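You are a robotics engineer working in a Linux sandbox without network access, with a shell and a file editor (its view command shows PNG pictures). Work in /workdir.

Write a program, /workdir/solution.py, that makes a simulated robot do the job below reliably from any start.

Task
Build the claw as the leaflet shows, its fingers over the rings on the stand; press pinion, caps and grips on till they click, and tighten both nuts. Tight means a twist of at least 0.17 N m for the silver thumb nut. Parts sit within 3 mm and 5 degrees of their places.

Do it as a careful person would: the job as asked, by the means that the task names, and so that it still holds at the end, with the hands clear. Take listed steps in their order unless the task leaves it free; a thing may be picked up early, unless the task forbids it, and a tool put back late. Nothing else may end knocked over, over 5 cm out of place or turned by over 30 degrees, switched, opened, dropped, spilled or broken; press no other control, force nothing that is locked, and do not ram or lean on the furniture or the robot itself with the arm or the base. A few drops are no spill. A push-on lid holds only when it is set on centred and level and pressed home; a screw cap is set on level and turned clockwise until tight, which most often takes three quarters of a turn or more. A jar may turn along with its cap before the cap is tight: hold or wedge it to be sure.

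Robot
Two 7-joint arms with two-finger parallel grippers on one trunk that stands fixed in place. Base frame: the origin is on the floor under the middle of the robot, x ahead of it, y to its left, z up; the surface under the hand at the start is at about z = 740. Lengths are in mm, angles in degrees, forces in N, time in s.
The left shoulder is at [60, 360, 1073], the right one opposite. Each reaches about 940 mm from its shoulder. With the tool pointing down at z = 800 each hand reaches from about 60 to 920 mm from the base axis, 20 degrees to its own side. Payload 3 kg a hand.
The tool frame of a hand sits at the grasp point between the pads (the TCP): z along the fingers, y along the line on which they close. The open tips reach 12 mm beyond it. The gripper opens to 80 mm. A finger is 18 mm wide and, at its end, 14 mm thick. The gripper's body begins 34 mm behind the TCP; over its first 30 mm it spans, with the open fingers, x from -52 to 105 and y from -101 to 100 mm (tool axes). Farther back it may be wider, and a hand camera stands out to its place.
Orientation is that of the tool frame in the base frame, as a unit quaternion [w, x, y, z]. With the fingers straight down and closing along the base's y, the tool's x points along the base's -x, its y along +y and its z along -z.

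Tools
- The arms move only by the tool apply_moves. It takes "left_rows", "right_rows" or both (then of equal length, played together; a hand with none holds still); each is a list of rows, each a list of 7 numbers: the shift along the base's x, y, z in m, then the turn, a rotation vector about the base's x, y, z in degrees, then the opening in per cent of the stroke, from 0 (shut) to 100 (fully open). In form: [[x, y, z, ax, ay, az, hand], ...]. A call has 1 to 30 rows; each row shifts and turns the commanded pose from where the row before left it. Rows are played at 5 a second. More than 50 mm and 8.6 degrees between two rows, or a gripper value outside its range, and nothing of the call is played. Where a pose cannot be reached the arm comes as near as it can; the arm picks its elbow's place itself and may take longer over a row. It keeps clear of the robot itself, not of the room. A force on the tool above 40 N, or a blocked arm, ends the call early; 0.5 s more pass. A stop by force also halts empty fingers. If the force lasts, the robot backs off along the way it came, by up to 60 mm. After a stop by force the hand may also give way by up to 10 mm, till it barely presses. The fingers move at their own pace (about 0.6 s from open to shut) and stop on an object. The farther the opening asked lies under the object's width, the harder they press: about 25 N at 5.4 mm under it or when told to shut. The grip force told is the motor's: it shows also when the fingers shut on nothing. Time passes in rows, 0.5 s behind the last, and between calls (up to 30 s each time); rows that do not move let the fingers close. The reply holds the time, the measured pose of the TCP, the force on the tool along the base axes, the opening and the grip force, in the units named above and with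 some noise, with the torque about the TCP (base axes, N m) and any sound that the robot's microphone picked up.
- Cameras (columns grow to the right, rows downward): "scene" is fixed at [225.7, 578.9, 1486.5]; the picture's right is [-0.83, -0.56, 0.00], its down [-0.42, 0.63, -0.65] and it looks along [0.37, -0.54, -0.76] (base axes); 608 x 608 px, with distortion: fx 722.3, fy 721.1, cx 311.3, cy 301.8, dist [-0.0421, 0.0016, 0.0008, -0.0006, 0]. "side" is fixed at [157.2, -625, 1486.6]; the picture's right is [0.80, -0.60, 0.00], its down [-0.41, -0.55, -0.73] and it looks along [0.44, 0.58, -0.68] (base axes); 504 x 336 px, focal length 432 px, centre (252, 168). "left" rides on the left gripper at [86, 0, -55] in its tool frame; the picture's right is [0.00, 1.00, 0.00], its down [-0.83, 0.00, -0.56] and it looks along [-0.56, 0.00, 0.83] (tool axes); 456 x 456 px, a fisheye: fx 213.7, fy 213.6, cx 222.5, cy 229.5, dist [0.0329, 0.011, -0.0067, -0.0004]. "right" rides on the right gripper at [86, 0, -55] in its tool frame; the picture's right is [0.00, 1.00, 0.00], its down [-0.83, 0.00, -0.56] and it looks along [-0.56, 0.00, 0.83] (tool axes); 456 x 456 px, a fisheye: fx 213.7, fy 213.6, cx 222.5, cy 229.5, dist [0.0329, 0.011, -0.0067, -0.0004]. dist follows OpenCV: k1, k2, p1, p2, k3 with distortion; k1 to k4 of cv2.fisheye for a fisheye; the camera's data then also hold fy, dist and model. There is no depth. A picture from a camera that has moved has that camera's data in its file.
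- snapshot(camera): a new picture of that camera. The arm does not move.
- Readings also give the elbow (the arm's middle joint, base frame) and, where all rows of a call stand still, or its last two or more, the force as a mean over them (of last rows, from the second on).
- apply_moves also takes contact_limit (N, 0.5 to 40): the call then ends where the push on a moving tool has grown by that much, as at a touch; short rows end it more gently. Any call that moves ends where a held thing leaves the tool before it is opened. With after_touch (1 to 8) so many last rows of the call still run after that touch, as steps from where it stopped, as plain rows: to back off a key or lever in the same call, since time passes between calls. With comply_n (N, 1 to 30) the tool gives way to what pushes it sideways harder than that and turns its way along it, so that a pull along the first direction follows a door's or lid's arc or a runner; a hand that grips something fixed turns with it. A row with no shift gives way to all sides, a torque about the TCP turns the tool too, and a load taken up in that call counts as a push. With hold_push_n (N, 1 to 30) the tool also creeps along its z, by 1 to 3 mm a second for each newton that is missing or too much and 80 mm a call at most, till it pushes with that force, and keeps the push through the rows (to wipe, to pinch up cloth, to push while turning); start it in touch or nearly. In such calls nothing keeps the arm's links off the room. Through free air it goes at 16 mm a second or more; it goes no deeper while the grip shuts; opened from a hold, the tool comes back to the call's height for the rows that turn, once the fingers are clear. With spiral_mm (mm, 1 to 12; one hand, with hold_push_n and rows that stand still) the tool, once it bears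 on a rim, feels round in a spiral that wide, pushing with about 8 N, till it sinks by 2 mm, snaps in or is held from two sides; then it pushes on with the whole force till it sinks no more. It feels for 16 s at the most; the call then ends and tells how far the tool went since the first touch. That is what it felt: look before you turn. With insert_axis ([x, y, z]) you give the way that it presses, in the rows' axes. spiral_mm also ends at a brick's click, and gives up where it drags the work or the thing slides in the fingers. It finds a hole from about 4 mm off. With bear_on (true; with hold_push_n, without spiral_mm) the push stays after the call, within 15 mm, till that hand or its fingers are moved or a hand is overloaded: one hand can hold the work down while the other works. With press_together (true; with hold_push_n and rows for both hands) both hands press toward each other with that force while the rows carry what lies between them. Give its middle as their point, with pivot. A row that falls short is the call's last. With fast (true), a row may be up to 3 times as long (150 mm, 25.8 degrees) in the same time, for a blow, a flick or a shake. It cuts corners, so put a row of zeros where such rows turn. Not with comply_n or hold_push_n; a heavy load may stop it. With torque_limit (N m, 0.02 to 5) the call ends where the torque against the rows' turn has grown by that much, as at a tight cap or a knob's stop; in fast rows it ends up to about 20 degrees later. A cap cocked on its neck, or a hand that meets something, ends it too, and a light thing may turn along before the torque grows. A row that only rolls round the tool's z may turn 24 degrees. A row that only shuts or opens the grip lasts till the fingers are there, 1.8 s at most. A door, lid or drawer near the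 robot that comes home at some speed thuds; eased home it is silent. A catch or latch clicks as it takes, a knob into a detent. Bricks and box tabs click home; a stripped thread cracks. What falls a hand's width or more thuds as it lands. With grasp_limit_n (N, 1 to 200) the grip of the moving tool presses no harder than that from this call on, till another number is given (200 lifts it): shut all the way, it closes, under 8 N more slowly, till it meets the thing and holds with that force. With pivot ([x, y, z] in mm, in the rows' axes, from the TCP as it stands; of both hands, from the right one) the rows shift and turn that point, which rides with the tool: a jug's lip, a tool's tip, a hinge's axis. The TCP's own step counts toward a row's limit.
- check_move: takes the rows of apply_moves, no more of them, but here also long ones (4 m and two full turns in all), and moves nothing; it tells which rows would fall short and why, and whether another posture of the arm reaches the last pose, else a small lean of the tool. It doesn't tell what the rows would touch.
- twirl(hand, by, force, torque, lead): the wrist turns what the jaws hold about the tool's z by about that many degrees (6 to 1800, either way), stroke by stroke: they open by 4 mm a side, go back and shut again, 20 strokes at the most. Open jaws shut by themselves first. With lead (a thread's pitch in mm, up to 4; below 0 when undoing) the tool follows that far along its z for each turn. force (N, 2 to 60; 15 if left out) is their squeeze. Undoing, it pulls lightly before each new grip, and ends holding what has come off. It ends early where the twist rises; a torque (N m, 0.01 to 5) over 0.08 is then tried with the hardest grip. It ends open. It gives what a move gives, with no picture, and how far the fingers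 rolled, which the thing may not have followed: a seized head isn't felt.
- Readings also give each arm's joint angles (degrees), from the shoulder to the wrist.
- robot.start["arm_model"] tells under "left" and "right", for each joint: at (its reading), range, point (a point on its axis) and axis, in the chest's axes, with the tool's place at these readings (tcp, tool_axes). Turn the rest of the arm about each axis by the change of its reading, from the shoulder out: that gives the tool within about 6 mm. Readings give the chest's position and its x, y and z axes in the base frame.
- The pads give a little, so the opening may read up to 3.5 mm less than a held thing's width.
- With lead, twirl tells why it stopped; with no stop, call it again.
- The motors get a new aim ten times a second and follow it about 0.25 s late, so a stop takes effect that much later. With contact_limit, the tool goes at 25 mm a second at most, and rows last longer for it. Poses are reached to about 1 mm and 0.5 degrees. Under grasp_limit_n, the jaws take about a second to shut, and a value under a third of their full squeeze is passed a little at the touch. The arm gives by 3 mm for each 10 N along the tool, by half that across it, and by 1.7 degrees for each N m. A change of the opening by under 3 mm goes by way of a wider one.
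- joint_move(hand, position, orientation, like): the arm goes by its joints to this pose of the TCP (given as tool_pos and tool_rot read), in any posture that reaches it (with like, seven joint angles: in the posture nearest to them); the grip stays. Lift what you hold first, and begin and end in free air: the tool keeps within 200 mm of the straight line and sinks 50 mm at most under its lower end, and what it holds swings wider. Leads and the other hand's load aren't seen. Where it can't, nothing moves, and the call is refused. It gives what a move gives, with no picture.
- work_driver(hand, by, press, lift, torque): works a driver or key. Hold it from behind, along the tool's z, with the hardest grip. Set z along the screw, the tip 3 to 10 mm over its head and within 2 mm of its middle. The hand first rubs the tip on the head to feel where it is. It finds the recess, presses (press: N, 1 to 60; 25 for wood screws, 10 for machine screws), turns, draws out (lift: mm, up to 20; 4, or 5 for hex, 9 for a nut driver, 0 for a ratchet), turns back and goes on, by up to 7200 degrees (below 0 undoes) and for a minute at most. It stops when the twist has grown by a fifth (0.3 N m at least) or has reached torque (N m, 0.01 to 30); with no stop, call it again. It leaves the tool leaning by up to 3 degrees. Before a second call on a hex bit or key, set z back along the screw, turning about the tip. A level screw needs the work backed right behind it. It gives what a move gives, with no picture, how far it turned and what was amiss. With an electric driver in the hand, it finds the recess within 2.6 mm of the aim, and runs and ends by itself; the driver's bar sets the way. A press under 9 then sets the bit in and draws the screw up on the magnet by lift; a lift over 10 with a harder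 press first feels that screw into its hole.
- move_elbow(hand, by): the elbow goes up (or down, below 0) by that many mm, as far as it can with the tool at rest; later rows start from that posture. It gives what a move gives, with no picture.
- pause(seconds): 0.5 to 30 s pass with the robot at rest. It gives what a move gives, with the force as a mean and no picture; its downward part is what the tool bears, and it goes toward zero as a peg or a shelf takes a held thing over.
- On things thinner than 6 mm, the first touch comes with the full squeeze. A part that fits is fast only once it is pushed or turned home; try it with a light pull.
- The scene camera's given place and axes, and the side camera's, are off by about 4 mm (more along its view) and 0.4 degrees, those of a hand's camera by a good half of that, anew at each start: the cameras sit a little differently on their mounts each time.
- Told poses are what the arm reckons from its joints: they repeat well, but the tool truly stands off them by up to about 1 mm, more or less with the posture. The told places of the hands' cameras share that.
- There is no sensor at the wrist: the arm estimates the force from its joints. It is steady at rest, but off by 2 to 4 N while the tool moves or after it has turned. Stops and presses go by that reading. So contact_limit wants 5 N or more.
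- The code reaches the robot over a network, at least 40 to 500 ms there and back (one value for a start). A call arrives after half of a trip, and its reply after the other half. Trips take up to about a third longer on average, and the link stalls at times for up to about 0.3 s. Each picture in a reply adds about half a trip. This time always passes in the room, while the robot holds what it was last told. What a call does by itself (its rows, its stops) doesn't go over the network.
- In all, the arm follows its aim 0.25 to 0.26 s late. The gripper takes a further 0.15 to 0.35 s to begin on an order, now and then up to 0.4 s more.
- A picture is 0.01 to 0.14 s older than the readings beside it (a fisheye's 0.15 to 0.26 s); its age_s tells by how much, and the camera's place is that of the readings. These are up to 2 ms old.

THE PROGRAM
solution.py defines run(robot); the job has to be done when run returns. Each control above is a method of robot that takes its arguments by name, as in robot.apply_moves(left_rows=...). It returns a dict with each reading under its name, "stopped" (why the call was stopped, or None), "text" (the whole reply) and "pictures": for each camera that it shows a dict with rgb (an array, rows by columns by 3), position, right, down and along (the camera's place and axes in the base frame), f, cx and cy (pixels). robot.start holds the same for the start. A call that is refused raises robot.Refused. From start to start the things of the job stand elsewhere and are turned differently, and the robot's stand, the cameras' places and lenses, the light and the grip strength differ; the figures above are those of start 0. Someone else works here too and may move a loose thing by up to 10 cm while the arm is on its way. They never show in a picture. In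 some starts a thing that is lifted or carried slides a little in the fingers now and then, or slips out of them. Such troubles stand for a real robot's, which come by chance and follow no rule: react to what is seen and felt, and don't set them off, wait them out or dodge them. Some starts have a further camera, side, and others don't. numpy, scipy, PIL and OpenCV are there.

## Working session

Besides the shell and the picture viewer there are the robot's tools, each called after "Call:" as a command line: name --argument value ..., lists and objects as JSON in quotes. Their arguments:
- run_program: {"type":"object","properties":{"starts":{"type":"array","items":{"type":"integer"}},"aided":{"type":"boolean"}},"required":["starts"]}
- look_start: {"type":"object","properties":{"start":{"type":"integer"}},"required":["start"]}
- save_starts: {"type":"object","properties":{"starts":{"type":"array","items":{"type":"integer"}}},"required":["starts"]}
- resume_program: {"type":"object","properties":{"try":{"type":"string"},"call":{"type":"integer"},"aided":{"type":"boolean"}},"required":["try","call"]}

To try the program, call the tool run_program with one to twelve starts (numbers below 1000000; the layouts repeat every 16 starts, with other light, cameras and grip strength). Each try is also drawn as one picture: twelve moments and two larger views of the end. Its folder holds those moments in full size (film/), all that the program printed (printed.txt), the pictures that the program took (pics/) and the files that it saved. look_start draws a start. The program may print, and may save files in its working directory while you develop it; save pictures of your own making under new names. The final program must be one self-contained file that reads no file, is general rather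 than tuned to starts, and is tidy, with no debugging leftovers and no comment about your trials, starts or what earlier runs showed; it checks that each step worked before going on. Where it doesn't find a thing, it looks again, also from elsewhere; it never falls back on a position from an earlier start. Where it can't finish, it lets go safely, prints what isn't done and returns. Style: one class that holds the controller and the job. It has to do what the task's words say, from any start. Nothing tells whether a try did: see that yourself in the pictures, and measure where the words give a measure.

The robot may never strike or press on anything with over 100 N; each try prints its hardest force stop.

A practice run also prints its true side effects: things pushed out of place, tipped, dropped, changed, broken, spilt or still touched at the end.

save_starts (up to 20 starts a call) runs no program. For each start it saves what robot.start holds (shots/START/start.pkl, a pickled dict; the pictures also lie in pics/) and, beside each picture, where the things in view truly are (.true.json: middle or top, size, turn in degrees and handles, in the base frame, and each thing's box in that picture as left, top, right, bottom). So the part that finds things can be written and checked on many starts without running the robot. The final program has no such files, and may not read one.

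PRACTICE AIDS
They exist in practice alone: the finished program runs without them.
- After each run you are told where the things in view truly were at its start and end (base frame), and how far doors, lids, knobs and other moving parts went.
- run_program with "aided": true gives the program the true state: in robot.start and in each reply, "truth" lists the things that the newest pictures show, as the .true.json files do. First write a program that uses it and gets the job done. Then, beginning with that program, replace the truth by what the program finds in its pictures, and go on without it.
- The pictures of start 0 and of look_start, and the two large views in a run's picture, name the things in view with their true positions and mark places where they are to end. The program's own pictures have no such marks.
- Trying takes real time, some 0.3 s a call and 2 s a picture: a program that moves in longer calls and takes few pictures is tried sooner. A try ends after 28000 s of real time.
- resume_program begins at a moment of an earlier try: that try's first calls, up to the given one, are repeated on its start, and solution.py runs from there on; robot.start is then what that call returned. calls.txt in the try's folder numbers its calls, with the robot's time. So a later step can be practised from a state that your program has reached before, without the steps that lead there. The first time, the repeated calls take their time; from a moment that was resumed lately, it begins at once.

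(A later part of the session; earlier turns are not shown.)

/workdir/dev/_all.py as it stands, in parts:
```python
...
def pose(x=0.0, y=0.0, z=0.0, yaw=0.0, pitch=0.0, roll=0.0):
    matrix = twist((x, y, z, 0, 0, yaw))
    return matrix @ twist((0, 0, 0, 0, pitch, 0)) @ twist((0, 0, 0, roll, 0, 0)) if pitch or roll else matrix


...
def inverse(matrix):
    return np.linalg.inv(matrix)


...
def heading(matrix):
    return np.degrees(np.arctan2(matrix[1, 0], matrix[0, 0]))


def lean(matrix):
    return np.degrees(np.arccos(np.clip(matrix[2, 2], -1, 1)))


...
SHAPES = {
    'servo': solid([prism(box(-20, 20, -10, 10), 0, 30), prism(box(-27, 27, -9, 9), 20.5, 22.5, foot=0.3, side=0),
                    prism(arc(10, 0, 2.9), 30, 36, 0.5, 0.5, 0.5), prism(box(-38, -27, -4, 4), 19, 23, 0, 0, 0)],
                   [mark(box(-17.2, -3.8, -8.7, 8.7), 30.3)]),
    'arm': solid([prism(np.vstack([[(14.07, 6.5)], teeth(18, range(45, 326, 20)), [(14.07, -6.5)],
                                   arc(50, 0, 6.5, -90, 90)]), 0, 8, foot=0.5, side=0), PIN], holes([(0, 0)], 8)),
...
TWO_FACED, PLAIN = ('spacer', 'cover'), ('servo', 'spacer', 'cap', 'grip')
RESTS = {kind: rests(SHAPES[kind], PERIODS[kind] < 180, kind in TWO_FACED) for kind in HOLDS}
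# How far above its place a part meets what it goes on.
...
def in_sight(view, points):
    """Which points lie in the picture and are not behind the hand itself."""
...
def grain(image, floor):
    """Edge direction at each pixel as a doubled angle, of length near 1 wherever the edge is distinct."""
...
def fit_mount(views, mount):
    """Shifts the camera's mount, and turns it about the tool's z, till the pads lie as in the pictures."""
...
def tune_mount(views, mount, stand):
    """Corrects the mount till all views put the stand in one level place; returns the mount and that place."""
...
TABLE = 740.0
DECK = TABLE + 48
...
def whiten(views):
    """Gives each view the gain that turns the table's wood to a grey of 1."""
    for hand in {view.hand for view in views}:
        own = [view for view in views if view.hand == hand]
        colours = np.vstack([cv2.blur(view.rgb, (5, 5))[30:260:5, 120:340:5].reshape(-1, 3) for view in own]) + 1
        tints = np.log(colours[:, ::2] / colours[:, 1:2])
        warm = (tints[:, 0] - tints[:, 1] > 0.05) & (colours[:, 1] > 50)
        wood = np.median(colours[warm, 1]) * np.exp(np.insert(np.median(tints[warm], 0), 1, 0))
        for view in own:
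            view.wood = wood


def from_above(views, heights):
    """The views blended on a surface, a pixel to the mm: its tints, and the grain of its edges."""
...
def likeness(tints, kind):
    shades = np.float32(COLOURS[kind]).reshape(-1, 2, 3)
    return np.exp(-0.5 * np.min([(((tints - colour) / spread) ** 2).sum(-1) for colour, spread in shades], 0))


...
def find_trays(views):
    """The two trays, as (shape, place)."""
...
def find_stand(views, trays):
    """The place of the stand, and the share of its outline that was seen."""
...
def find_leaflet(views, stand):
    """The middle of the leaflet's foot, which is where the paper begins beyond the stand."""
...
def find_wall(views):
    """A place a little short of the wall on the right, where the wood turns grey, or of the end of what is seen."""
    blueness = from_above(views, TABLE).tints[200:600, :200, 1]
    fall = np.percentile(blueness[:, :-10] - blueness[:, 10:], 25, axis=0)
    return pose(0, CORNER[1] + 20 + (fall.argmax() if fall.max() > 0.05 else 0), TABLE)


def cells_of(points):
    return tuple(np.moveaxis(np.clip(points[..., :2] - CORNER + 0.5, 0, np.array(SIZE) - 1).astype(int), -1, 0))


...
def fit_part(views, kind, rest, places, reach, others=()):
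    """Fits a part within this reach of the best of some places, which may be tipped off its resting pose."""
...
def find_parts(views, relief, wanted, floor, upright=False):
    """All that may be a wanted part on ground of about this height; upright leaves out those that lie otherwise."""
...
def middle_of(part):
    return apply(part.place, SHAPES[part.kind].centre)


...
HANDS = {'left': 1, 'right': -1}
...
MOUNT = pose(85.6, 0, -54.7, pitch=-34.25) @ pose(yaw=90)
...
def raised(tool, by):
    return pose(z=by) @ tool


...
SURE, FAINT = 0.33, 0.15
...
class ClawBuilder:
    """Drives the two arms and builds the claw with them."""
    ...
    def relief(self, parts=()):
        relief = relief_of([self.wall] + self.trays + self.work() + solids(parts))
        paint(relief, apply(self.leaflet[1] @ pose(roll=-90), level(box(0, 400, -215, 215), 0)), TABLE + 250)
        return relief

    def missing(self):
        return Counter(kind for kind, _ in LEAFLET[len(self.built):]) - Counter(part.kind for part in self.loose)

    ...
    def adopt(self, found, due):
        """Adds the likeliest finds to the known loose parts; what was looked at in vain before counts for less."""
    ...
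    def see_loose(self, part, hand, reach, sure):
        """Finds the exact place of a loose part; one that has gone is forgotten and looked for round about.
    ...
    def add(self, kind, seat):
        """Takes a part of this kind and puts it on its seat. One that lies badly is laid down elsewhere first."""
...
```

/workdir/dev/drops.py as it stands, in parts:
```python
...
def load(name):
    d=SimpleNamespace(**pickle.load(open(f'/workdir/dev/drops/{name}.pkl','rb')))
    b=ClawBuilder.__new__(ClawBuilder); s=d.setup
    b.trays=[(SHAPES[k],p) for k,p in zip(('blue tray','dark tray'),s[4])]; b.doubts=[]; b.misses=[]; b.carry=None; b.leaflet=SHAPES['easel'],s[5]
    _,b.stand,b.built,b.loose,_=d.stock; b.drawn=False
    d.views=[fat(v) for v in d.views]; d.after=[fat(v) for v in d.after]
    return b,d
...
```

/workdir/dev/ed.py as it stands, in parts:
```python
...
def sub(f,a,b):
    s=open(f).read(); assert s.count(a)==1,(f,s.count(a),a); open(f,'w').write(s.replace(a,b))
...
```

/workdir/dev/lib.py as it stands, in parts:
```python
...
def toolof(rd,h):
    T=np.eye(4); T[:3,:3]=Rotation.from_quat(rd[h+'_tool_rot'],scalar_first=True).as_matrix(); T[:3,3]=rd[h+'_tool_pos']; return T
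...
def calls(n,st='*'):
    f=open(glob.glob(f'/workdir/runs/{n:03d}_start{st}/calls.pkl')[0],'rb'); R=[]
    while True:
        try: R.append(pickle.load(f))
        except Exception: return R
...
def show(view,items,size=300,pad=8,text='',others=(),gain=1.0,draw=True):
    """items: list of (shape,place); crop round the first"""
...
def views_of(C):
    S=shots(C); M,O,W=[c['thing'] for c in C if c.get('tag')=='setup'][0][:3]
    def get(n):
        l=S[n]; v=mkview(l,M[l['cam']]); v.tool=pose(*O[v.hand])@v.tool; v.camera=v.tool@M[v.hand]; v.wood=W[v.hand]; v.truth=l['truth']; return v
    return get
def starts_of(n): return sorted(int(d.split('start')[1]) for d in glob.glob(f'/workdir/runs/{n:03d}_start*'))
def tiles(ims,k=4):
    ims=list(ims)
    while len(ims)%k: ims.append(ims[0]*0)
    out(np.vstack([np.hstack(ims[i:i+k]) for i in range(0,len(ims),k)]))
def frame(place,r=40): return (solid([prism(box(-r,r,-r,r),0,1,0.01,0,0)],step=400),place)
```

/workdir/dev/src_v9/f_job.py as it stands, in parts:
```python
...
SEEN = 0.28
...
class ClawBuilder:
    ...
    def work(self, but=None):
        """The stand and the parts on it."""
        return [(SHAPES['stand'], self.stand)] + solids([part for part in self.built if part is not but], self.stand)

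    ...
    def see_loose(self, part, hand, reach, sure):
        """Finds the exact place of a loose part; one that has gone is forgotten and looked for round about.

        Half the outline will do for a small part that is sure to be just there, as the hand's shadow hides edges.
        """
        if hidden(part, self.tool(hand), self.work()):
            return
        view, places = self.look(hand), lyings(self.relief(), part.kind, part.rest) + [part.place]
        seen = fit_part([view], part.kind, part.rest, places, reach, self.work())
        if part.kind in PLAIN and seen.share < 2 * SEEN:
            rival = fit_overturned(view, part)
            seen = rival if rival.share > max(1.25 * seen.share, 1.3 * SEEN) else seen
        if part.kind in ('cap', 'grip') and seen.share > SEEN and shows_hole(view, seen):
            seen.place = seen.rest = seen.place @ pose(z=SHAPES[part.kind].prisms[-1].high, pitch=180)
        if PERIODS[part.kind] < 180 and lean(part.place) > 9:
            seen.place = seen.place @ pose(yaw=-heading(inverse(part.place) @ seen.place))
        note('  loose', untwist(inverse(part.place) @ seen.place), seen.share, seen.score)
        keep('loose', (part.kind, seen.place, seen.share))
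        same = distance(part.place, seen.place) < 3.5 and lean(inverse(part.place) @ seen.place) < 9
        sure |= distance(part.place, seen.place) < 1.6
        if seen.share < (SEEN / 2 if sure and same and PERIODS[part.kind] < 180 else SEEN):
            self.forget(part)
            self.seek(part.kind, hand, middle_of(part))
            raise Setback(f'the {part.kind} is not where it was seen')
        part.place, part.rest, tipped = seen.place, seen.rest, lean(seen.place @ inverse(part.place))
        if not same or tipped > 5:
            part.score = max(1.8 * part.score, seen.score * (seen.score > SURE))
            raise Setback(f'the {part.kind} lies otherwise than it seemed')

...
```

View /workdir/v/a.png

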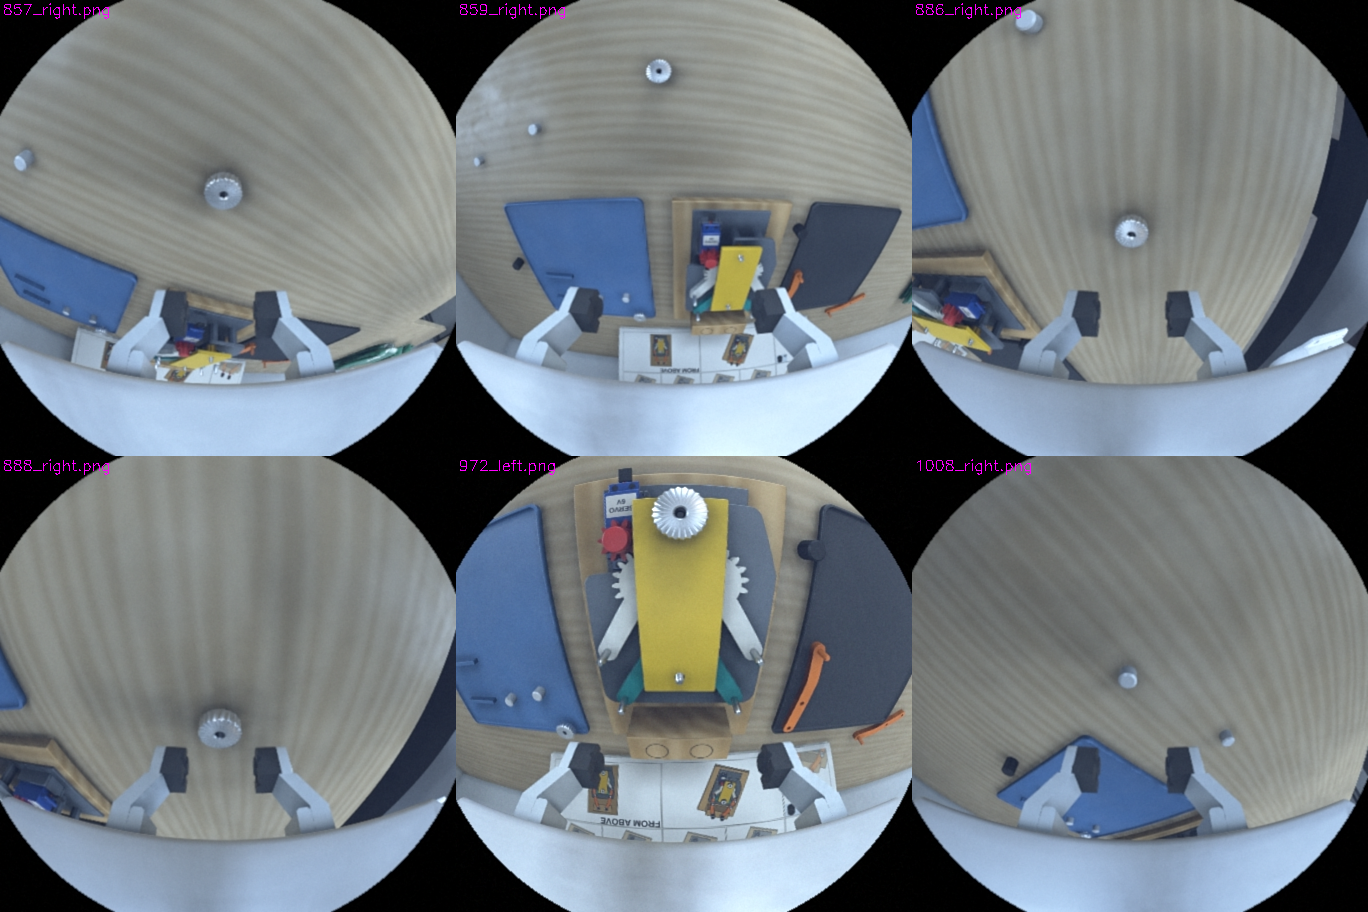

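```bash
cd /workdir/dev && cat pz.py; ls -d ../runs/*_start{5,21,37,85,101,213,149} 2>/dev/null; cat > t40.py <<'E'
# rebuild the survey of a final run from its pictures
from lib import *
from PIL import Image
def rawviews(run,st):
    d=f'/workdir/runs/{run:03d}_start{st}/pics/'; R={}
    told=pose(86,0,-55,pitch=-34.25)@pose(yaw=90)
    for f in sorted(glob.glob(d+'*_left.png')+glob.glob(d+'*_right.png')):
        n,h=os.path.basename(f)[:-4].split('_'); 
        if int(n): R[int(n)]=(f,h)
    S=pickle.load(open(f'/workdir/shots/{st}/start.pkl','rb')) if os.path.exists(f'/workdir/shots/{st}/start.pkl') else None
    def cam(j): 
        T=np.eye(4); T[:3,:3]=np.array([j['right'],j['down'],j['along']]).T; T[:3,3]=j['position']; U,_,V=np.linalg.svd(T[:3,:3]); T[:3,:3]=U@V; return T
    M={h:inverse(toolof(S,h))@cam(S['pictures'][h]) for h in HANDS}
    def get(n,width=80):
        f,h=R[n]; j=json.load(open(f[:-4]+'.json')); rgb=np.array(Image.open(f).convert('RGB')).astype(np.float32)
        tool=cam(j)@inverse(M[h])
        return SimpleNamespace(rgb=rgb,grain=grain(rgb,0.02),lens=j,hand=h,tool=tool,camera=tool@MOUNT,width=width,wood=None,tag=n)
    return sorted(R),get
def setup(run,st):
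    ns,get=rawviews(run,st); cache=f'/tmp/setup_{run}_{st}.pkl'
    if not os.path.exists(cache):
        views=[get(n) for n in ns[:12]]; whiten(views)
        own={h:[v for v in views if v.hand==h] for h in HANDS}; mount={h:fit_mount(own[h],MOUNT) for h in HANDS}; wood={h:own[h][0].wood for h in HANDS}
        for v in views: v.camera=v.tool@mount[v.hand]
        stand,share=find_stand(views,find_trays(views)); off={}
        for i,h in enumerate(HANDS):
            close=[get(n) for n in ns[12+3*i:15+3*i]]; m=mount[h]
            for v in close: v.camera=v.tool@m
            for _ in range(2): m,s=tune_mount(close,fit_mount(own[h]+close,m),stand)
            if h=='left': stand=raised(s,DECK-s[2,3])
            off[h]=(stand-s)[:3,3]; mount[h]=m
            for v in own[h]: v.tool=pose(*off[h])@v.tool; v.camera=v.tool@m
        pickle.dump((mount,off,wood,stand,[p for _,p in find_trays(views)],find_wall(views),find_leaflet(views,stand)),open(cache,'wb'))
    mount,off,wood,stand,trays,wall,leaf=pickle.load(open(cache,'rb'))
    def V(n,width=80):
        v=get(n,width); v.tool=pose(*off[v.hand])@v.tool; v.camera=v.tool@mount[v.hand]; v.wood=wood[v.hand]; return v
    B=ClawBuilder.__new__(ClawBuilder); B.stand=stand; B.trays=list(zip((SHAPES['blue tray'],SHAPES['dark tray']),trays)); B.wall=SHAPES['wall'],wall; B.leaflet=SHAPES['easel'],leaf@pose(roll=90)
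    B.loose,B.built,B.doubts,B.misses=[],[],[],[]
    return ns,V,B
if __name__=='__main__':
    ns,V,B=setup(int(sys.argv[1]),int(sys.argv[2])); views=[V(n) for n in ns[:12]]
    found=find_parts(views,B.relief(),B.missing(),TABLE,upright=True); B.adopt(found,FAINT)
    for p in found:
        if p.kind in('nut','link','cap'): print(p.kind,middle_of(p).round(1),round(heading(p.place)),'lean',round(lean(p.place),1),'share %.2f score %.2f'%(p.share,p.score),any(p is q for q in B.loose))
E
ls ../shots | tr '\n' ' '
```

```text
# pz.py RUN ST [x0 y0 size]: zoom on the jaws in all the program's pictures
import sys,glob,cv2,numpy as np
from cam import out
run,st=sys.argv[1:3]; x,y,s=map(int,sys.argv[3:6]) if len(sys.argv)>3 else (175,245,100); ims=[]
for f in sorted(glob.glob(f'/workdir/runs/{int(run):03d}_start{st}/pics/*.png'))[-12:]:
    im=cv2.imread(f)[...,::-1]
    if im.shape[0]!=456: continue
    im=cv2.resize(im[y:y+s,x:x+s],(260,260),interpolation=cv2.INTER_CUBIC); cv2.putText(im,f.split('/')[-1],(2,14),0,0.5,(255,0,255)); ims.append(im)
while len(ims)%4: ims.append(ims[0]*0)
out(np.vstack([np.hstack(ims[i:i+4]) for i in range(0,len(ims),4)]))
../runs/004_start5
../runs/005_start5
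../runs/006_start5
../runs/010_start5
../runs/011_start5
../runs/013_start21
../runs/015_start37
../runs/021_start85
../runs/022_start213
../runs/024_start101
../runs/025_start101
../runs/029_start101
../runs/031_start149
0 1 10 11 12 13 14 15 2 3 4 5 6 7 8 9 
```

Call:
save_starts --starts '[144,145,146,147,148,149,150,151,152,153]'

```text
shots/144: start.pkl, pics/000_scene.true.json, pics/000_right.true.json, pics/000_left.true.json, pics/000_side.true.json
shots/145: start.pkl, pics/000_scene.true.json, pics/000_right.true.json, pics/000_left.true.json, pics/000_side.true.json
shots/146: start.pkl, pics/000_scene.true.json, pics/000_right.true.json, pics/000_left.true.json, pics/000_side.true.json
shots/147: start.pkl, pics/000_scene.true.json, pics/000_right.true.json, pics/000_left.true.json, pics/000_side.true.json
shots/148: start.pkl, pics/000_scene.true.json, pics/000_right.true.json, pics/000_left.true.json, pics/000_side.true.json
shots/149: start.pkl, pics/000_scene.true.json, pics/000_right.true.json, pics/000_left.true.json, pics/000_side.true.json
shots/150: start.pkl, pics/000_scene.true.json, pics/000_right.true.json, pics/000_left.true.json, pics/000_side.true.json
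shots/151: start.pkl, pics/000_scene.true.json, pics/000_right.true.json, pics/000_left.true.json, pics/000_side.true.json
shots/152: start.pkl, pics/000_scene.true.json, pics/000_right.true.json, pics/000_left.true.json, pics/000_side.true.json
shots/153: start.pkl, pics/000_scene.true.json, pics/000_right.true.json, pics/000_left.true.json, pics/000_side.true.json
```

```bash
cd /workdir/dev && time python t40.py 31 149; cat > t41.py <<'E'
from t40 import *
ns,V,B=setup(31,149)
P=pose(783,-85,744)
ims=[]
for n in ns[:18]+[n for n in ns if 950<n<1015]:
    v=V(n)
    if in_sight(v,P[None,:3,3])[0] and np.linalg.norm(v.camera[:3,3]-P[:3,3])<330: ims.append(show(v,[frame(P,35)],draw=False,text=str(n),size=250))
tiles(ims[:20],5)
E
python t41.py
```

```text
  found cap [796. -94. 750.] 0.3 0.27 lean 0.0
link [493.1 420.2 744.6] 64 lean 0.0 share 0.74 score 0.74 True
link [494.8 113.4 744.6] 103 lean 0.0 share 0.71 score 0.68 True
link [492.  418.  744.6] -116 lean 0.0 share 0.70 score 0.69 False
link [495.3 111.  744.6] -77 lean 0.0 share 0.65 score 0.64 False
link [483.  399.1 744.6] -115 lean 0.0 share 0.35 score 0.29 False
link [499.8  91.  744.6] -77 lean 0.0 share 0.27 score 0.22 False
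nut [716.4 -61.2 748.3] 0 lean 0.0 share 0.12 score 0.12 False
nut [688.1 -59.  748.3] 0 lean 0.0 share 0.11 score 0.11 False
nut [747.5 -61.8 748.3] 0 lean 0.0 share 0.12 score 0.12 False
nut [672.2 -56.3 748.3] 0 lean 0.0 share 0.07 score 0.07 False
nut [ 474.1 -311.   748.3] 0 lean 0.0 share 0.09 score 0.09 False
nut [568.1 -58.8 748.3] 0 lean 0.0 share 0.12 score 0.12 False
cap [646.  445.  745.7] 0 lean 0.0 share 0.21 score 0.21 False
cap [ 754.2 -314.   745.7] 0 lean 0.0 share 0.08 score 0.08 False
cap [641.8 266.9 749.7] 0 lean 0.0 share 0.22 score 0.22 False
cap [755.7 -65.1 745.7] 0 lean 0.0 share 0.08 score 0.08 False
cap [796.  -94.5 749.7] 0 lean 0.0 share 0.30 score 0.27 True
cap [ 695.5 -307.8  745.7] 0 lean 0.0 share 0.07 score 0.07 False
cap [694.8 -57.4 745.7] 0 lean 0.0 share 0.07 score 0.07 False
cap [640.8 452.9 745.7] 0 lean 0.0 share 0.30 score 0.30 False
real	0m24.896s
user	0m28.071s
sys	0m1.072s
```

View /workdir/v/a.png

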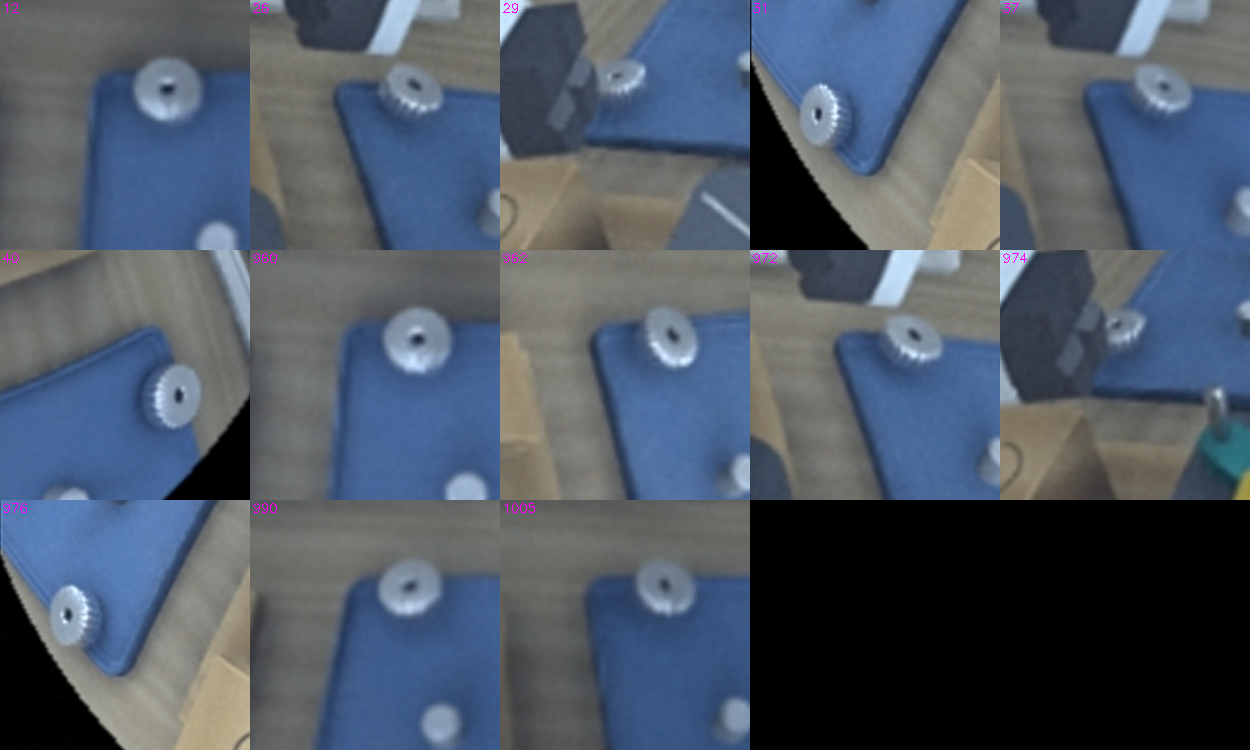

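```bash
cd /workdir/dev && cat > t42.py <<'E'
from t40 import *
ns,V,B=setup(31,149)
views=[V(n) for n in ns[:12]]
print({v.hand:v.wood for v in views})
for name,(x,y,z) in dict(cap=(482,-311,752),cap2=(748,-170,756),cap3=(738,-119,756),cap4=(457,-197,752),nut=(584+6,-299,754),nut2=(796+6,-94,757),arm=(640,286,752),arm2=(659,427,748),grip=(671,-316,759),cover=(722,-234,757),spacer=(520+4,-199,750),pinion=(863,-240,756),servo=(475,-52,770),link=(496,112,748)).items():
    t=from_above(views,z).tints; c=cells_of(np.array([x,y,z])); p=t[c[0]-2:c[0]+3,c[1]-2:c[1]+3].reshape(-1,3)
    print(name,np.median(p,0),likeness(np.median(p,0),name.rstrip('234')).round(3))
t=from_above(views,752).tints
out(np.uint8(np.clip(np.vstack([np.dstack([likeness(t,'cap')]*3)*255,128+t*(300,300,150)]),0,255))[::1,::1][np.r_[100:680,900:1480]])
E
python t42.py
```

```text
{'left': array([157.58, 157.72, 146.95], dtype=float32), 'right': array([124.05, 118.24, 102.28], dtype=float32)}
cap [-0.18  0.28  0.44] 0.08
cap2 [-0.17  0.28  0.5 ] 0.076
cap3 [-0.17  0.28  0.57] 0.064
cap4 [-0.18  0.28  0.48] 0.059
nut [-0.17  0.27  0.36] 0.124
nut2 [-0.1   0.2   0.08] 0.447
arm [-0.1   0.13  0.36] 0.943
arm2 [-0.09  0.11  0.36] 0.864
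grip [-0.18  0.38 -0.57] 0.217
cover [ 0.   -0.51  0.11] 0.594
spacer [ 0.01 -0.14  0.  ] 0.714
pinion [ 0.65  0.32 -0.33] 0.583
servo [-0.17  0.26  0.28] 0.082
link [-0.76  0.16 -0.21] 0.931
```

View /workdir/v/a.png

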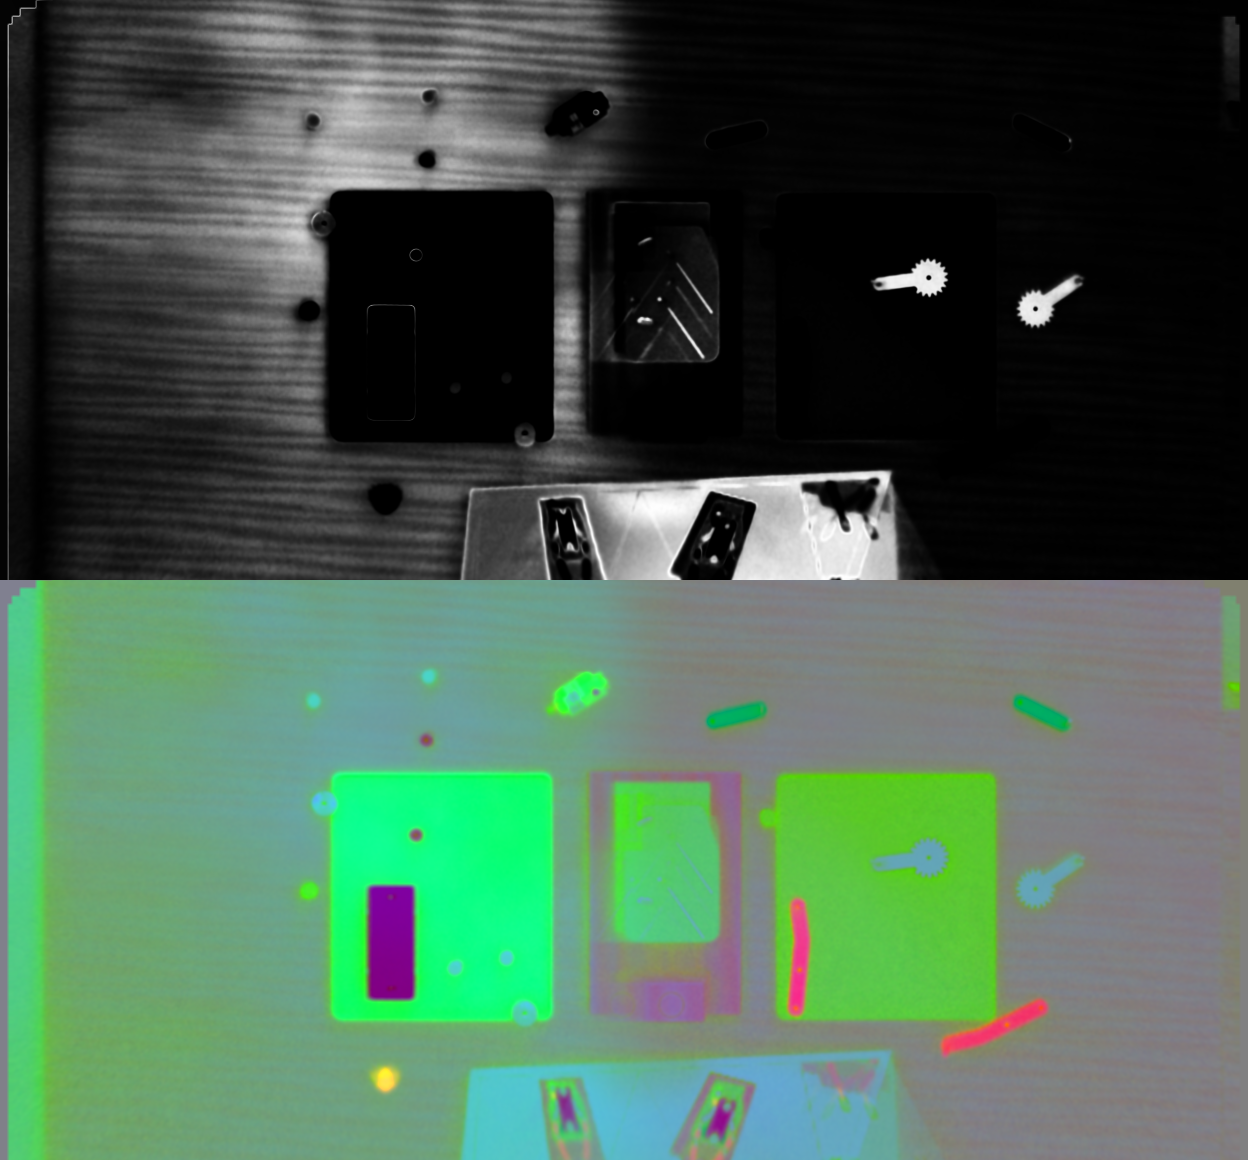

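```bash
cd /workdir/dev && cat > t43.py <<'E'
from lib import *
from PIL import Image
seen=set(); rows=[]
for d in sorted(glob.glob('/workdir/runs/*_start*'),reverse=True):
    st=d.split('start')[1]
    fs=sorted((f for f in glob.glob(d+'/pics/*_left.png')+glob.glob(d+'/pics/*_right.png') if not os.path.basename(f).startswith('000')),key=lambda f:int(os.path.basename(f).split('_')[0]))[:12]
    if st in seen or len(fs)<12 or int(os.path.basename(d)[:3])<10 or not os.path.basename(fs[0]).startswith('00') or sum('left' in f for f in fs)!=6: continue
    seen.add(st)
    for h in HANDS:
        ims=[np.array(Image.open(f).convert('RGB')).astype(np.float32) for f in fs if h in os.path.basename(f)]
        col=np.vstack([cv2.blur(i,(5,5))[30:260:5,120:340:5].reshape(-1,3) for i in ims])+1
        body=np.median(np.vstack([i[410:440:3,170:280:3].reshape(-1,3) for i in ims]),0)+1
        rows.append((st,h,col,body))
pickle.dump(rows,open('/tmp/cols.pkl','wb')); print(len(rows))
E
python t43.py; cat > t44.py <<'E'
from lib import *
rows=pickle.load(open('/tmp/cols.pkl','rb')); R=[]
for st,h,col,body in rows:
    t=np.log(col[:,::2]/col[:,1:2]); w=t[:,0]-t[:,1]; lit=col[:,1]>50
    def est(m): return np.r_[np.median(t[m],0),np.log(np.median(col[m,1]))]
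    old=(w>0.05)&lit
    bw=np.log(body[0]/body[2])
    q=np.percentile(w[lit],70)
    new=lit&(w>q-0.12)
    R.append((q,int(st),h=='left',old.mean(),new.mean(),bw,q-bw,np.percentile(w[lit],60)-q,np.percentile(w[lit],80)-q,*(est(new)-est(old))))
R=np.array(sorted(R)); np.set_printoptions(precision=3)
print(R[:14]); print(R[-4:]); print(R[10:].mean(0)); print(R[10:].std(0)); print(R.min(0)); print(R.max(0))
E
python t44.py
```

```text
226
[[  0.001 149.      0.      0.059   0.716  -0.288   0.288  -0.006   0.007  -0.072   0.124  -0.009]
 [  0.038  97.      0.      0.222   0.665  -0.277   0.315  -0.012   0.015  -0.016   0.02    0.072]
 [  0.039  31.      1.      0.187   0.635  -0.253   0.292  -0.01    0.01   -0.012   0.016   0.031]
 [  0.046  20.      1.      0.249   0.724  -0.264   0.31   -0.007   0.007  -0.008   0.012   0.025]
 [  0.05    6.      0.      0.303   0.717  -0.215   0.265  -0.008   0.009  -0.005   0.016  -0.099]
 [  0.054  40.      1.      0.35    0.687  -0.275   0.329  -0.008   0.009  -0.006   0.009   0.002]
 [  0.065 149.      1.      0.479   0.626  -0.227   0.291  -0.008   0.008  -0.002   0.004  -0.008]
 [  0.067  28.      0.      0.496   0.719  -0.205   0.272  -0.008   0.008  -0.004   0.006   0.016]
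 [  0.069  31.      0.      0.529   0.732  -0.227   0.295  -0.007   0.008  -0.003   0.005  -0.037]
 [  0.071  42.      0.      0.603   0.783  -0.238   0.309  -0.006   0.007  -0.002   0.004  -0.016]
 [  0.076  74.      0.      0.635   0.779  -0.206   0.282  -0.006   0.007  -0.002   0.003  -0.019]
 [  0.08   40.      0.      0.684   0.755  -0.251   0.331  -0.007   0.009  -0.001   0.002  -0.007]
 [  0.081  24.      1.      0.627   0.682  -0.256   0.337  -0.007   0.007  -0.001   0.001  -0.003]
 [  0.081  43.      0.      0.584   0.717  -0.069   0.15   -0.009   0.009  -0.003   0.004   0.009]]
[[  0.337 147.      0.      0.684   0.632   0.049   0.288  -0.012   0.014   0.001  -0.002  -0.002]
 [  0.354 144.      1.      0.771   0.727  -0.017   0.371  -0.008   0.009   0.001  -0.001   0.   ]
 [  0.355   9.      1.      0.763   0.719   0.028   0.327  -0.009   0.01    0.001  -0.001   0.001]
 [  0.361  81.      0.      0.703   0.636   0.067   0.295  -0.024   0.016   0.002  -0.005   0.008]]
[ 0.195 82.079  0.505  0.693  0.689 -0.097  0.292 -0.011  0.012  0.    -0.     0.003]
[ 0.064 59.35   0.5    0.048  0.051  0.071  0.043  0.006  0.006  0.001  0.003  0.02 ]
[ 0.001  0.     0.     0.059  0.481 -0.288  0.15  -0.046  0.006 -0.072 -0.035 -0.099]
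[  0.361 221.      1.      0.792   0.783   0.067   0.403  -0.006   0.043   0.008   0.124   0.212]
```

```bash
cd /workdir/dev && nproc && cat ed.py && cat > t45.py <<'E'
from lib import *
from multiprocessing import Pool
def one(a):
    run,st=a; R=[]
    try: C=calls(run,st); V=views_of(C)
    except Exception as e: return R
    for c in C:
        if c.get('tag')=='loose' and c['thing'][0] in('link','servo') and c['thing'][2]>0.28:
            k,p,s=c['thing']; v=V(c['n'])
            if lean(p)>9: continue
            a=fit_part([v],k,p,[p],2); E=pose(50*(k=='link'),yaw=180); b=fit_part([v],k,a.rest@E,[a.place@E],1)
            R.append((k=='link',run,st,c['n'],v.tool[2,3]-p[2,3],a.share,b.share,a.share-b.share))
    return R
jobs=[(r,s) for r in (13,15,17,21,22,25,29,30) for s in starts_of(r)]
with Pool(os.cpu_count()) as P: R=np.array(sum(P.map(one,jobs),[]))
pickle.dump(R,open('/tmp/flip.pkl','wb'))
for k in (1,0):
    X=R[R[:,0]==k]; print(len(X),np.percentile(X[:,-1],[0,1,5,25,50,75,100]), np.percentile(X[:,-2],[0,5,50,95,100])); print(X[np.argsort(X[:,-1])[:8]])
E
time OMP_NUM_THREADS=1 python t45.py
```

```text
2
A,B,C,D,R,J=('/workdir/src/'+x+'.py' for x in('a_geometry','b_kit','c_vision','d_table','e_robot','f_job'))
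def sub(f,a,b):
    s=open(f).read(); assert s.count(a)==1,(f,s.count(a),a); open(f,'w').write(s.replace(a,b))
def redef(f,name,text):
    """replace def name(...) block"""
    import re
    s=open(f).read(); m=re.search(r'^( *)def '+name+r'\(',s,re.M); assert m,name
    ind=len(m.group(1)); e=re.compile(r'\n+(?= {0,%d}\S)|\n*\Z'%ind).search(s,m.end())
    open(f,'w').write(s[:m.start()]+text.strip('\n')+s[e.start():])
336 [0.04 0.05 0.06 0.08 0.09 0.1  0.13] [0.23 0.57 0.66 0.73 0.76]
[[  1.    30.   126.   119.    78.94   0.65   0.61   0.04]
 [  1.    22.   206.   121.    78.15   0.63   0.58   0.05]
 [  1.    13.    26.   146.    78.49   0.8    0.75   0.05]
 [  1.    25.   106.   155.    78.44   0.75   0.69   0.05]
 [  1.    30.   108.   114.    78.75   0.72   0.67   0.05]
 [  1.    22.   217.   130.    78.51   0.75   0.7    0.05]
 [  1.    21.    85.   123.    77.78   0.72   0.66   0.06]
 [  1.    15.    40.   106.    79.25   0.77   0.72   0.06]]
174 [0.02 0.05 0.1  0.14 0.17 0.19 0.25] [0.24 0.31 0.46 0.58 0.61]
[[  0.    13.    18.    38.    67.41   0.48   0.46   0.02]
 [  0.    25.   105.    46.    98.65   0.39   0.35   0.05]
 [  0.    13.    24.    46.    98.16   0.44   0.38   0.05]
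 [  0.    21.    83.    47.    97.94   0.47   0.4    0.07]
 [  0.    15.    47.    39.    98.34   0.5    0.43   0.07]
 [  0.    13.    16.    37.    96.37   0.44   0.36   0.08]
 [  0.    29.   100.   302.    65.43   0.55   0.46   0.08]
 [  0.    15.    35.    39.    97.45   0.46   0.37   0.09]]
real	0m28.705s
user	0m45.311s
sys	0m3.863s
```

```bash
cd /workdir/dev && grep -n -A32 "def see_loose" ../src/f_job.py && cat > e1.py <<'E'
from ed import *
sub(D,'''    """Gives each view the gain that turns the table's wood to a grey of 1."""''',
 '''    """Gives each view the gain that turns the table's wood, the warmest of the common colours, to a grey of 1."""''')
sub(D,'''        tints = np.log(colours[:, ::2] / colours[:, 1:2])
        warm = (tints[:, 0] - tints[:, 1] > 0.05) & (colours[:, 1] > 50)
''','''        colours = colours[colours[:, 1] > 50]
        tints, warmth = np.log(colours[:, ::2] / colours[:, 1:2]), np.log(colours[:, 0] / colours[:, 2])
        warm = warmth > np.percentile(warmth, 70) - 0.12
''')
sub(B,'''RESTS = {kind''','''# How to turn those parts end for end that look much the same then.
REVERSALS = {'link': pose(50, yaw=180), 'servo': pose(yaw=180)}
RESTS = {kind''')
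sub(J,'''        if part.kind in ('cap', 'grip') and seen.share > SEEN and shows_hole''','''        if part.kind in REVERSALS and lean(seen.rest) < 9:
            rest, place = seen.rest @ REVERSALS[part.kind], seen.place @ REVERSALS[part.kind]
            rival = fit_part([view], part.kind, rest, [place], 1, self.work())
            seen = rival if rival.share > seen.share + 0.02 else seen
        if part.kind in ('cap', 'grip') and seen.share > SEEN and shows_hole''')
E
PYTHONPATH=. python e1.py && rm -f /tmp/setup_* && cat > t46.py <<'E'
from t40 import *
import t40, lib
from multiprocessing import Pool
lib.note=lambda *a:None
def one(a):
    run,st=a
    ns,V,B=setup(run,st); views=[V(n) for n in ns[:12]]
    found=find_parts(views,B.relief(),B.missing(),TABLE,upright=True); B.adopt(found,FAINT)
    txt=f'{st} missing {dict(B.missing())} min '+' '.join(f'{p.kind}:{p.score:.2f}' for p in sorted(B.loose,key=lambda p:p.score)[:3])+' | margins '
    M=[]
    for p in B.loose:
        w=lambda q:q.score*len(SHAPES[q.kind].points)**0.25
        riv=[q for q in found if not any(q is r for r in B.loose) and np.linalg.norm(middle_of(q)-middle_of(p))<25]
        if riv: q=max(riv,key=w); M.append((w(q)/w(p),p.kind,q.kind))
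    return txt+' '.join(f'{a}/{b}:{r:.2f}' for r,a,b in sorted(M)[::-1][:7])
if __name__=='__main__':
    with Pool(2) as P:
        for t in P.imap(one,[(int(sys.argv[1]),int(s)) for s in sys.argv[2:]]): print(t)
E
time OMP_NUM_THREADS=1 python t46.py 31 149 144 145 146 147 148 150 151 152 153
```

```text
323:    def see_loose(self, part, hand, reach, sure):
324-        """Finds the exact place of a loose part; one that has gone is forgotten and looked for round about.
325-
326-        Half the outline will do for a small part that is sure to be just there, as the hand's shadow hides edges.
327-        """
328-        if hidden(part, self.tool(hand), self.work()):
329-            return
330-        view, places = self.look(hand), lyings(self.relief(), part.kind, part.rest) + [part.place]
331-        seen = fit_part([view], part.kind, part.rest, places, reach, self.work())
332-        if part.kind in PLAIN and seen.share < 2 * SEEN:
333-            rival = fit_overturned(view, part)
334-            seen = rival if rival.share > max(1.25 * seen.share, 1.3 * SEEN) else seen
335-        if part.kind in ('cap', 'grip') and seen.share > SEEN and shows_hole(view, seen):
336-            seen.place = seen.rest = seen.place @ pose(z=SHAPES[part.kind].prisms[-1].high, pitch=180)
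337-        if PERIODS[part.kind] < 180 and lean(part.place) > 9:
338-            seen.place = seen.place @ pose(yaw=-heading(inverse(part.place) @ seen.place))
339-        note('  loose', untwist(inverse(part.place) @ seen.place), seen.share, seen.score)
340-        keep('loose', (part.kind, seen.place, seen.share))
341-        same = distance(part.place, seen.place) < 3.5 and lean(inverse(part.place) @ seen.place) < 9
342-        sure |= distance(part.place, seen.place) < 1.6
343-        if seen.share < (SEEN / 2 if sure and same and PERIODS[part.kind] < 180 else SEEN):
344-            self.forget(part)
345-            self.seek(part.kind, hand, middle_of(part))
346-            raise Setback(f'the {part.kind} is not where it was seen')
347-        part.place, part.rest, tipped = seen.place, seen.rest, lean(seen.place @ inverse(part.place))
348-        if not same or tipped > 5:
349-            part.score = max(1.8 * part.score, seen.score * (seen.score > SURE))
350-            raise Setback(f'the {part.kind} lies otherwise than it seemed')
351-
352-    def see_held(self, view):
353-        """Finds where the carried part sits in the jaws, between which it may have slid and tipped."""
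354-        kind, held = self.carry.part.kind, self.carry.held
355-        seen, share = fit_held(view, kind, held)
149 missing {} min pinion:0.38 cap:0.47 cap:0.50 | margins link/link:0.94 link/link:0.94 left finger/right finger:0.66 right finger/left finger:0.60 nut/cap:0.44 servo/servo:0.36 nut/cap:0.34
144 missing {} min pinion:0.42 cap:0.42 cap:0.50 | margins link/link:0.95 link/link:0.91 right finger/left finger:0.61 left finger/right finger:0.60 servo/servo:0.50 arm/arm:0.37 pinion/pinion:0.28
145 missing {} min nut:0.43 pinion:0.46 cap:0.47 | margins link/link:0.99 link/link:0.98 left finger/right finger:0.64 right finger/left finger:0.62 grip/grip:0.56 servo/servo:0.44 spacer/servo:0.41
146 missing {} min pinion:0.41 cap:0.49 cap:0.51 | margins link/link:0.91 link/link:0.88 left finger/right finger:0.61 right finger/left finger:0.59 servo/servo:0.44 arm/arm:0.37 nut/cap:0.30
147 missing {} min nut:0.43 pinion:0.44 spacer:0.49 | margins link/link:0.95 link/link:0.87 left finger/right finger:0.61 right finger/left finger:0.60 servo/servo:0.52 arm/arm:0.45 nut/cap:0.36
148 missing {} min pinion:0.42 cap:0.52 cap:0.54 | margins link/link:0.90 link/link:0.87 left finger/right finger:0.60 right finger/left finger:0.58 nut/cap:0.41 servo/servo:0.41 pinion/pinion:0.29
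150 missing {} min pinion:0.42 spacer:0.48 arm:0.51 | margins link/link:0.91 link/link:0.88 left finger/right finger:0.68 right finger/left finger:0.61 servo/servo:0.50 arm/arm:0.46 nut/cap:0.42
151 missing {'nut': 1} min pinion:0.41 cap:0.44 cap:0.52 | margins link/link:0.90 link/link:0.89 left finger/right finger:0.61 right finger/left finger:0.59 servo/servo:0.51 arm/arm:0.42 nut/cap:0.33
152 missing {} min pinion:0.42 servo:0.47 cap:0.52 | margins grip/grip:1.00 grip/grip:1.00 link/link:0.94 link/link:0.89 right finger/left finger:0.64 left finger/right finger:0.61 servo/servo:0.55
153 missing {} min pinion:0.42 servo:0.45 spacer:0.47 | margins spacer/spacer:0.99 link/link:0.91 link/link:0.89 right finger/left finger:0.66 servo/servo:0.66 left finger/right finger:0.62 nut/cap:0.42
real	2m21.406s
user	4m20.454s
sys	0m5.604s
```

```bash
cd /workdir/dev && cat > t47.py <<'E'
from t40 import *
ns,V,B=setup(31,149)
for yaw in (-77,103):
    p=pose(495,112,740,yaw)@pose(-25)
    part=SimpleNamespace(kind='link',place=p,rest=p,score=0.35,moves=0)
    v=V(129,23); B.tool=lambda h:v.tool; B.look=lambda h:v
    try: B.see_loose(part,'left',6,True)
    except Setback as e: print(e)
    print(yaw,'->',heading(part.place),heading(part.rest),middle_of(part),part.score)
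E
python t47.py; python t40.py 31 151 | grep -E "^nut"; python - <<'E'
from t40 import *
ns,V,B=setup(31,151); views=[V(n) for n in ns[:12]]
t=from_above(views,754).tints
out(np.uint8(np.clip(np.vstack([np.dstack([likeness(t,'cap')]*3)*255,128+t*(300,300,150)]),0,255))[np.r_[100:680,900:1480]])
E
```

```text
  loose [ 49.85   0.1   -0.     0.     0.   179.7 ] 0.74 0.7
the link lies otherwise than it seemed
-77 -> 102.69604082479593 102.69604082479611 [494.92 113.42 744.58] 0.6958764098704203
  loose [ 0.15 -0.1  -0.    0.   -0.   -0.3 ] 0.74 0.7
103 -> 102.70026163736892 102.70026163736907 [494.91 113.42 744.58] 0.35
nut [ 786.3 -123.1  752.3] 0 lean 0.0 share 0.64 score 0.62 True
nut [ 752.3 -179.   752.3] 0 lean 0.0 share 0.21 score 0.12 False
nut [1039.2 -169.4  748.3] 0 lean 0.0 share 0.11 score 0.08 False
nut [737.6 129.6 748.3] 0 lean 0.0 share 0.16 score 0.12 False
nut [ 784.7 -306.8  748.3] 0 lean 0.0 share 0.18 score 0.14 False
nut [637.2 444.9 748.3] 0 lean 0.0 share 0.14 score 0.13 False
```

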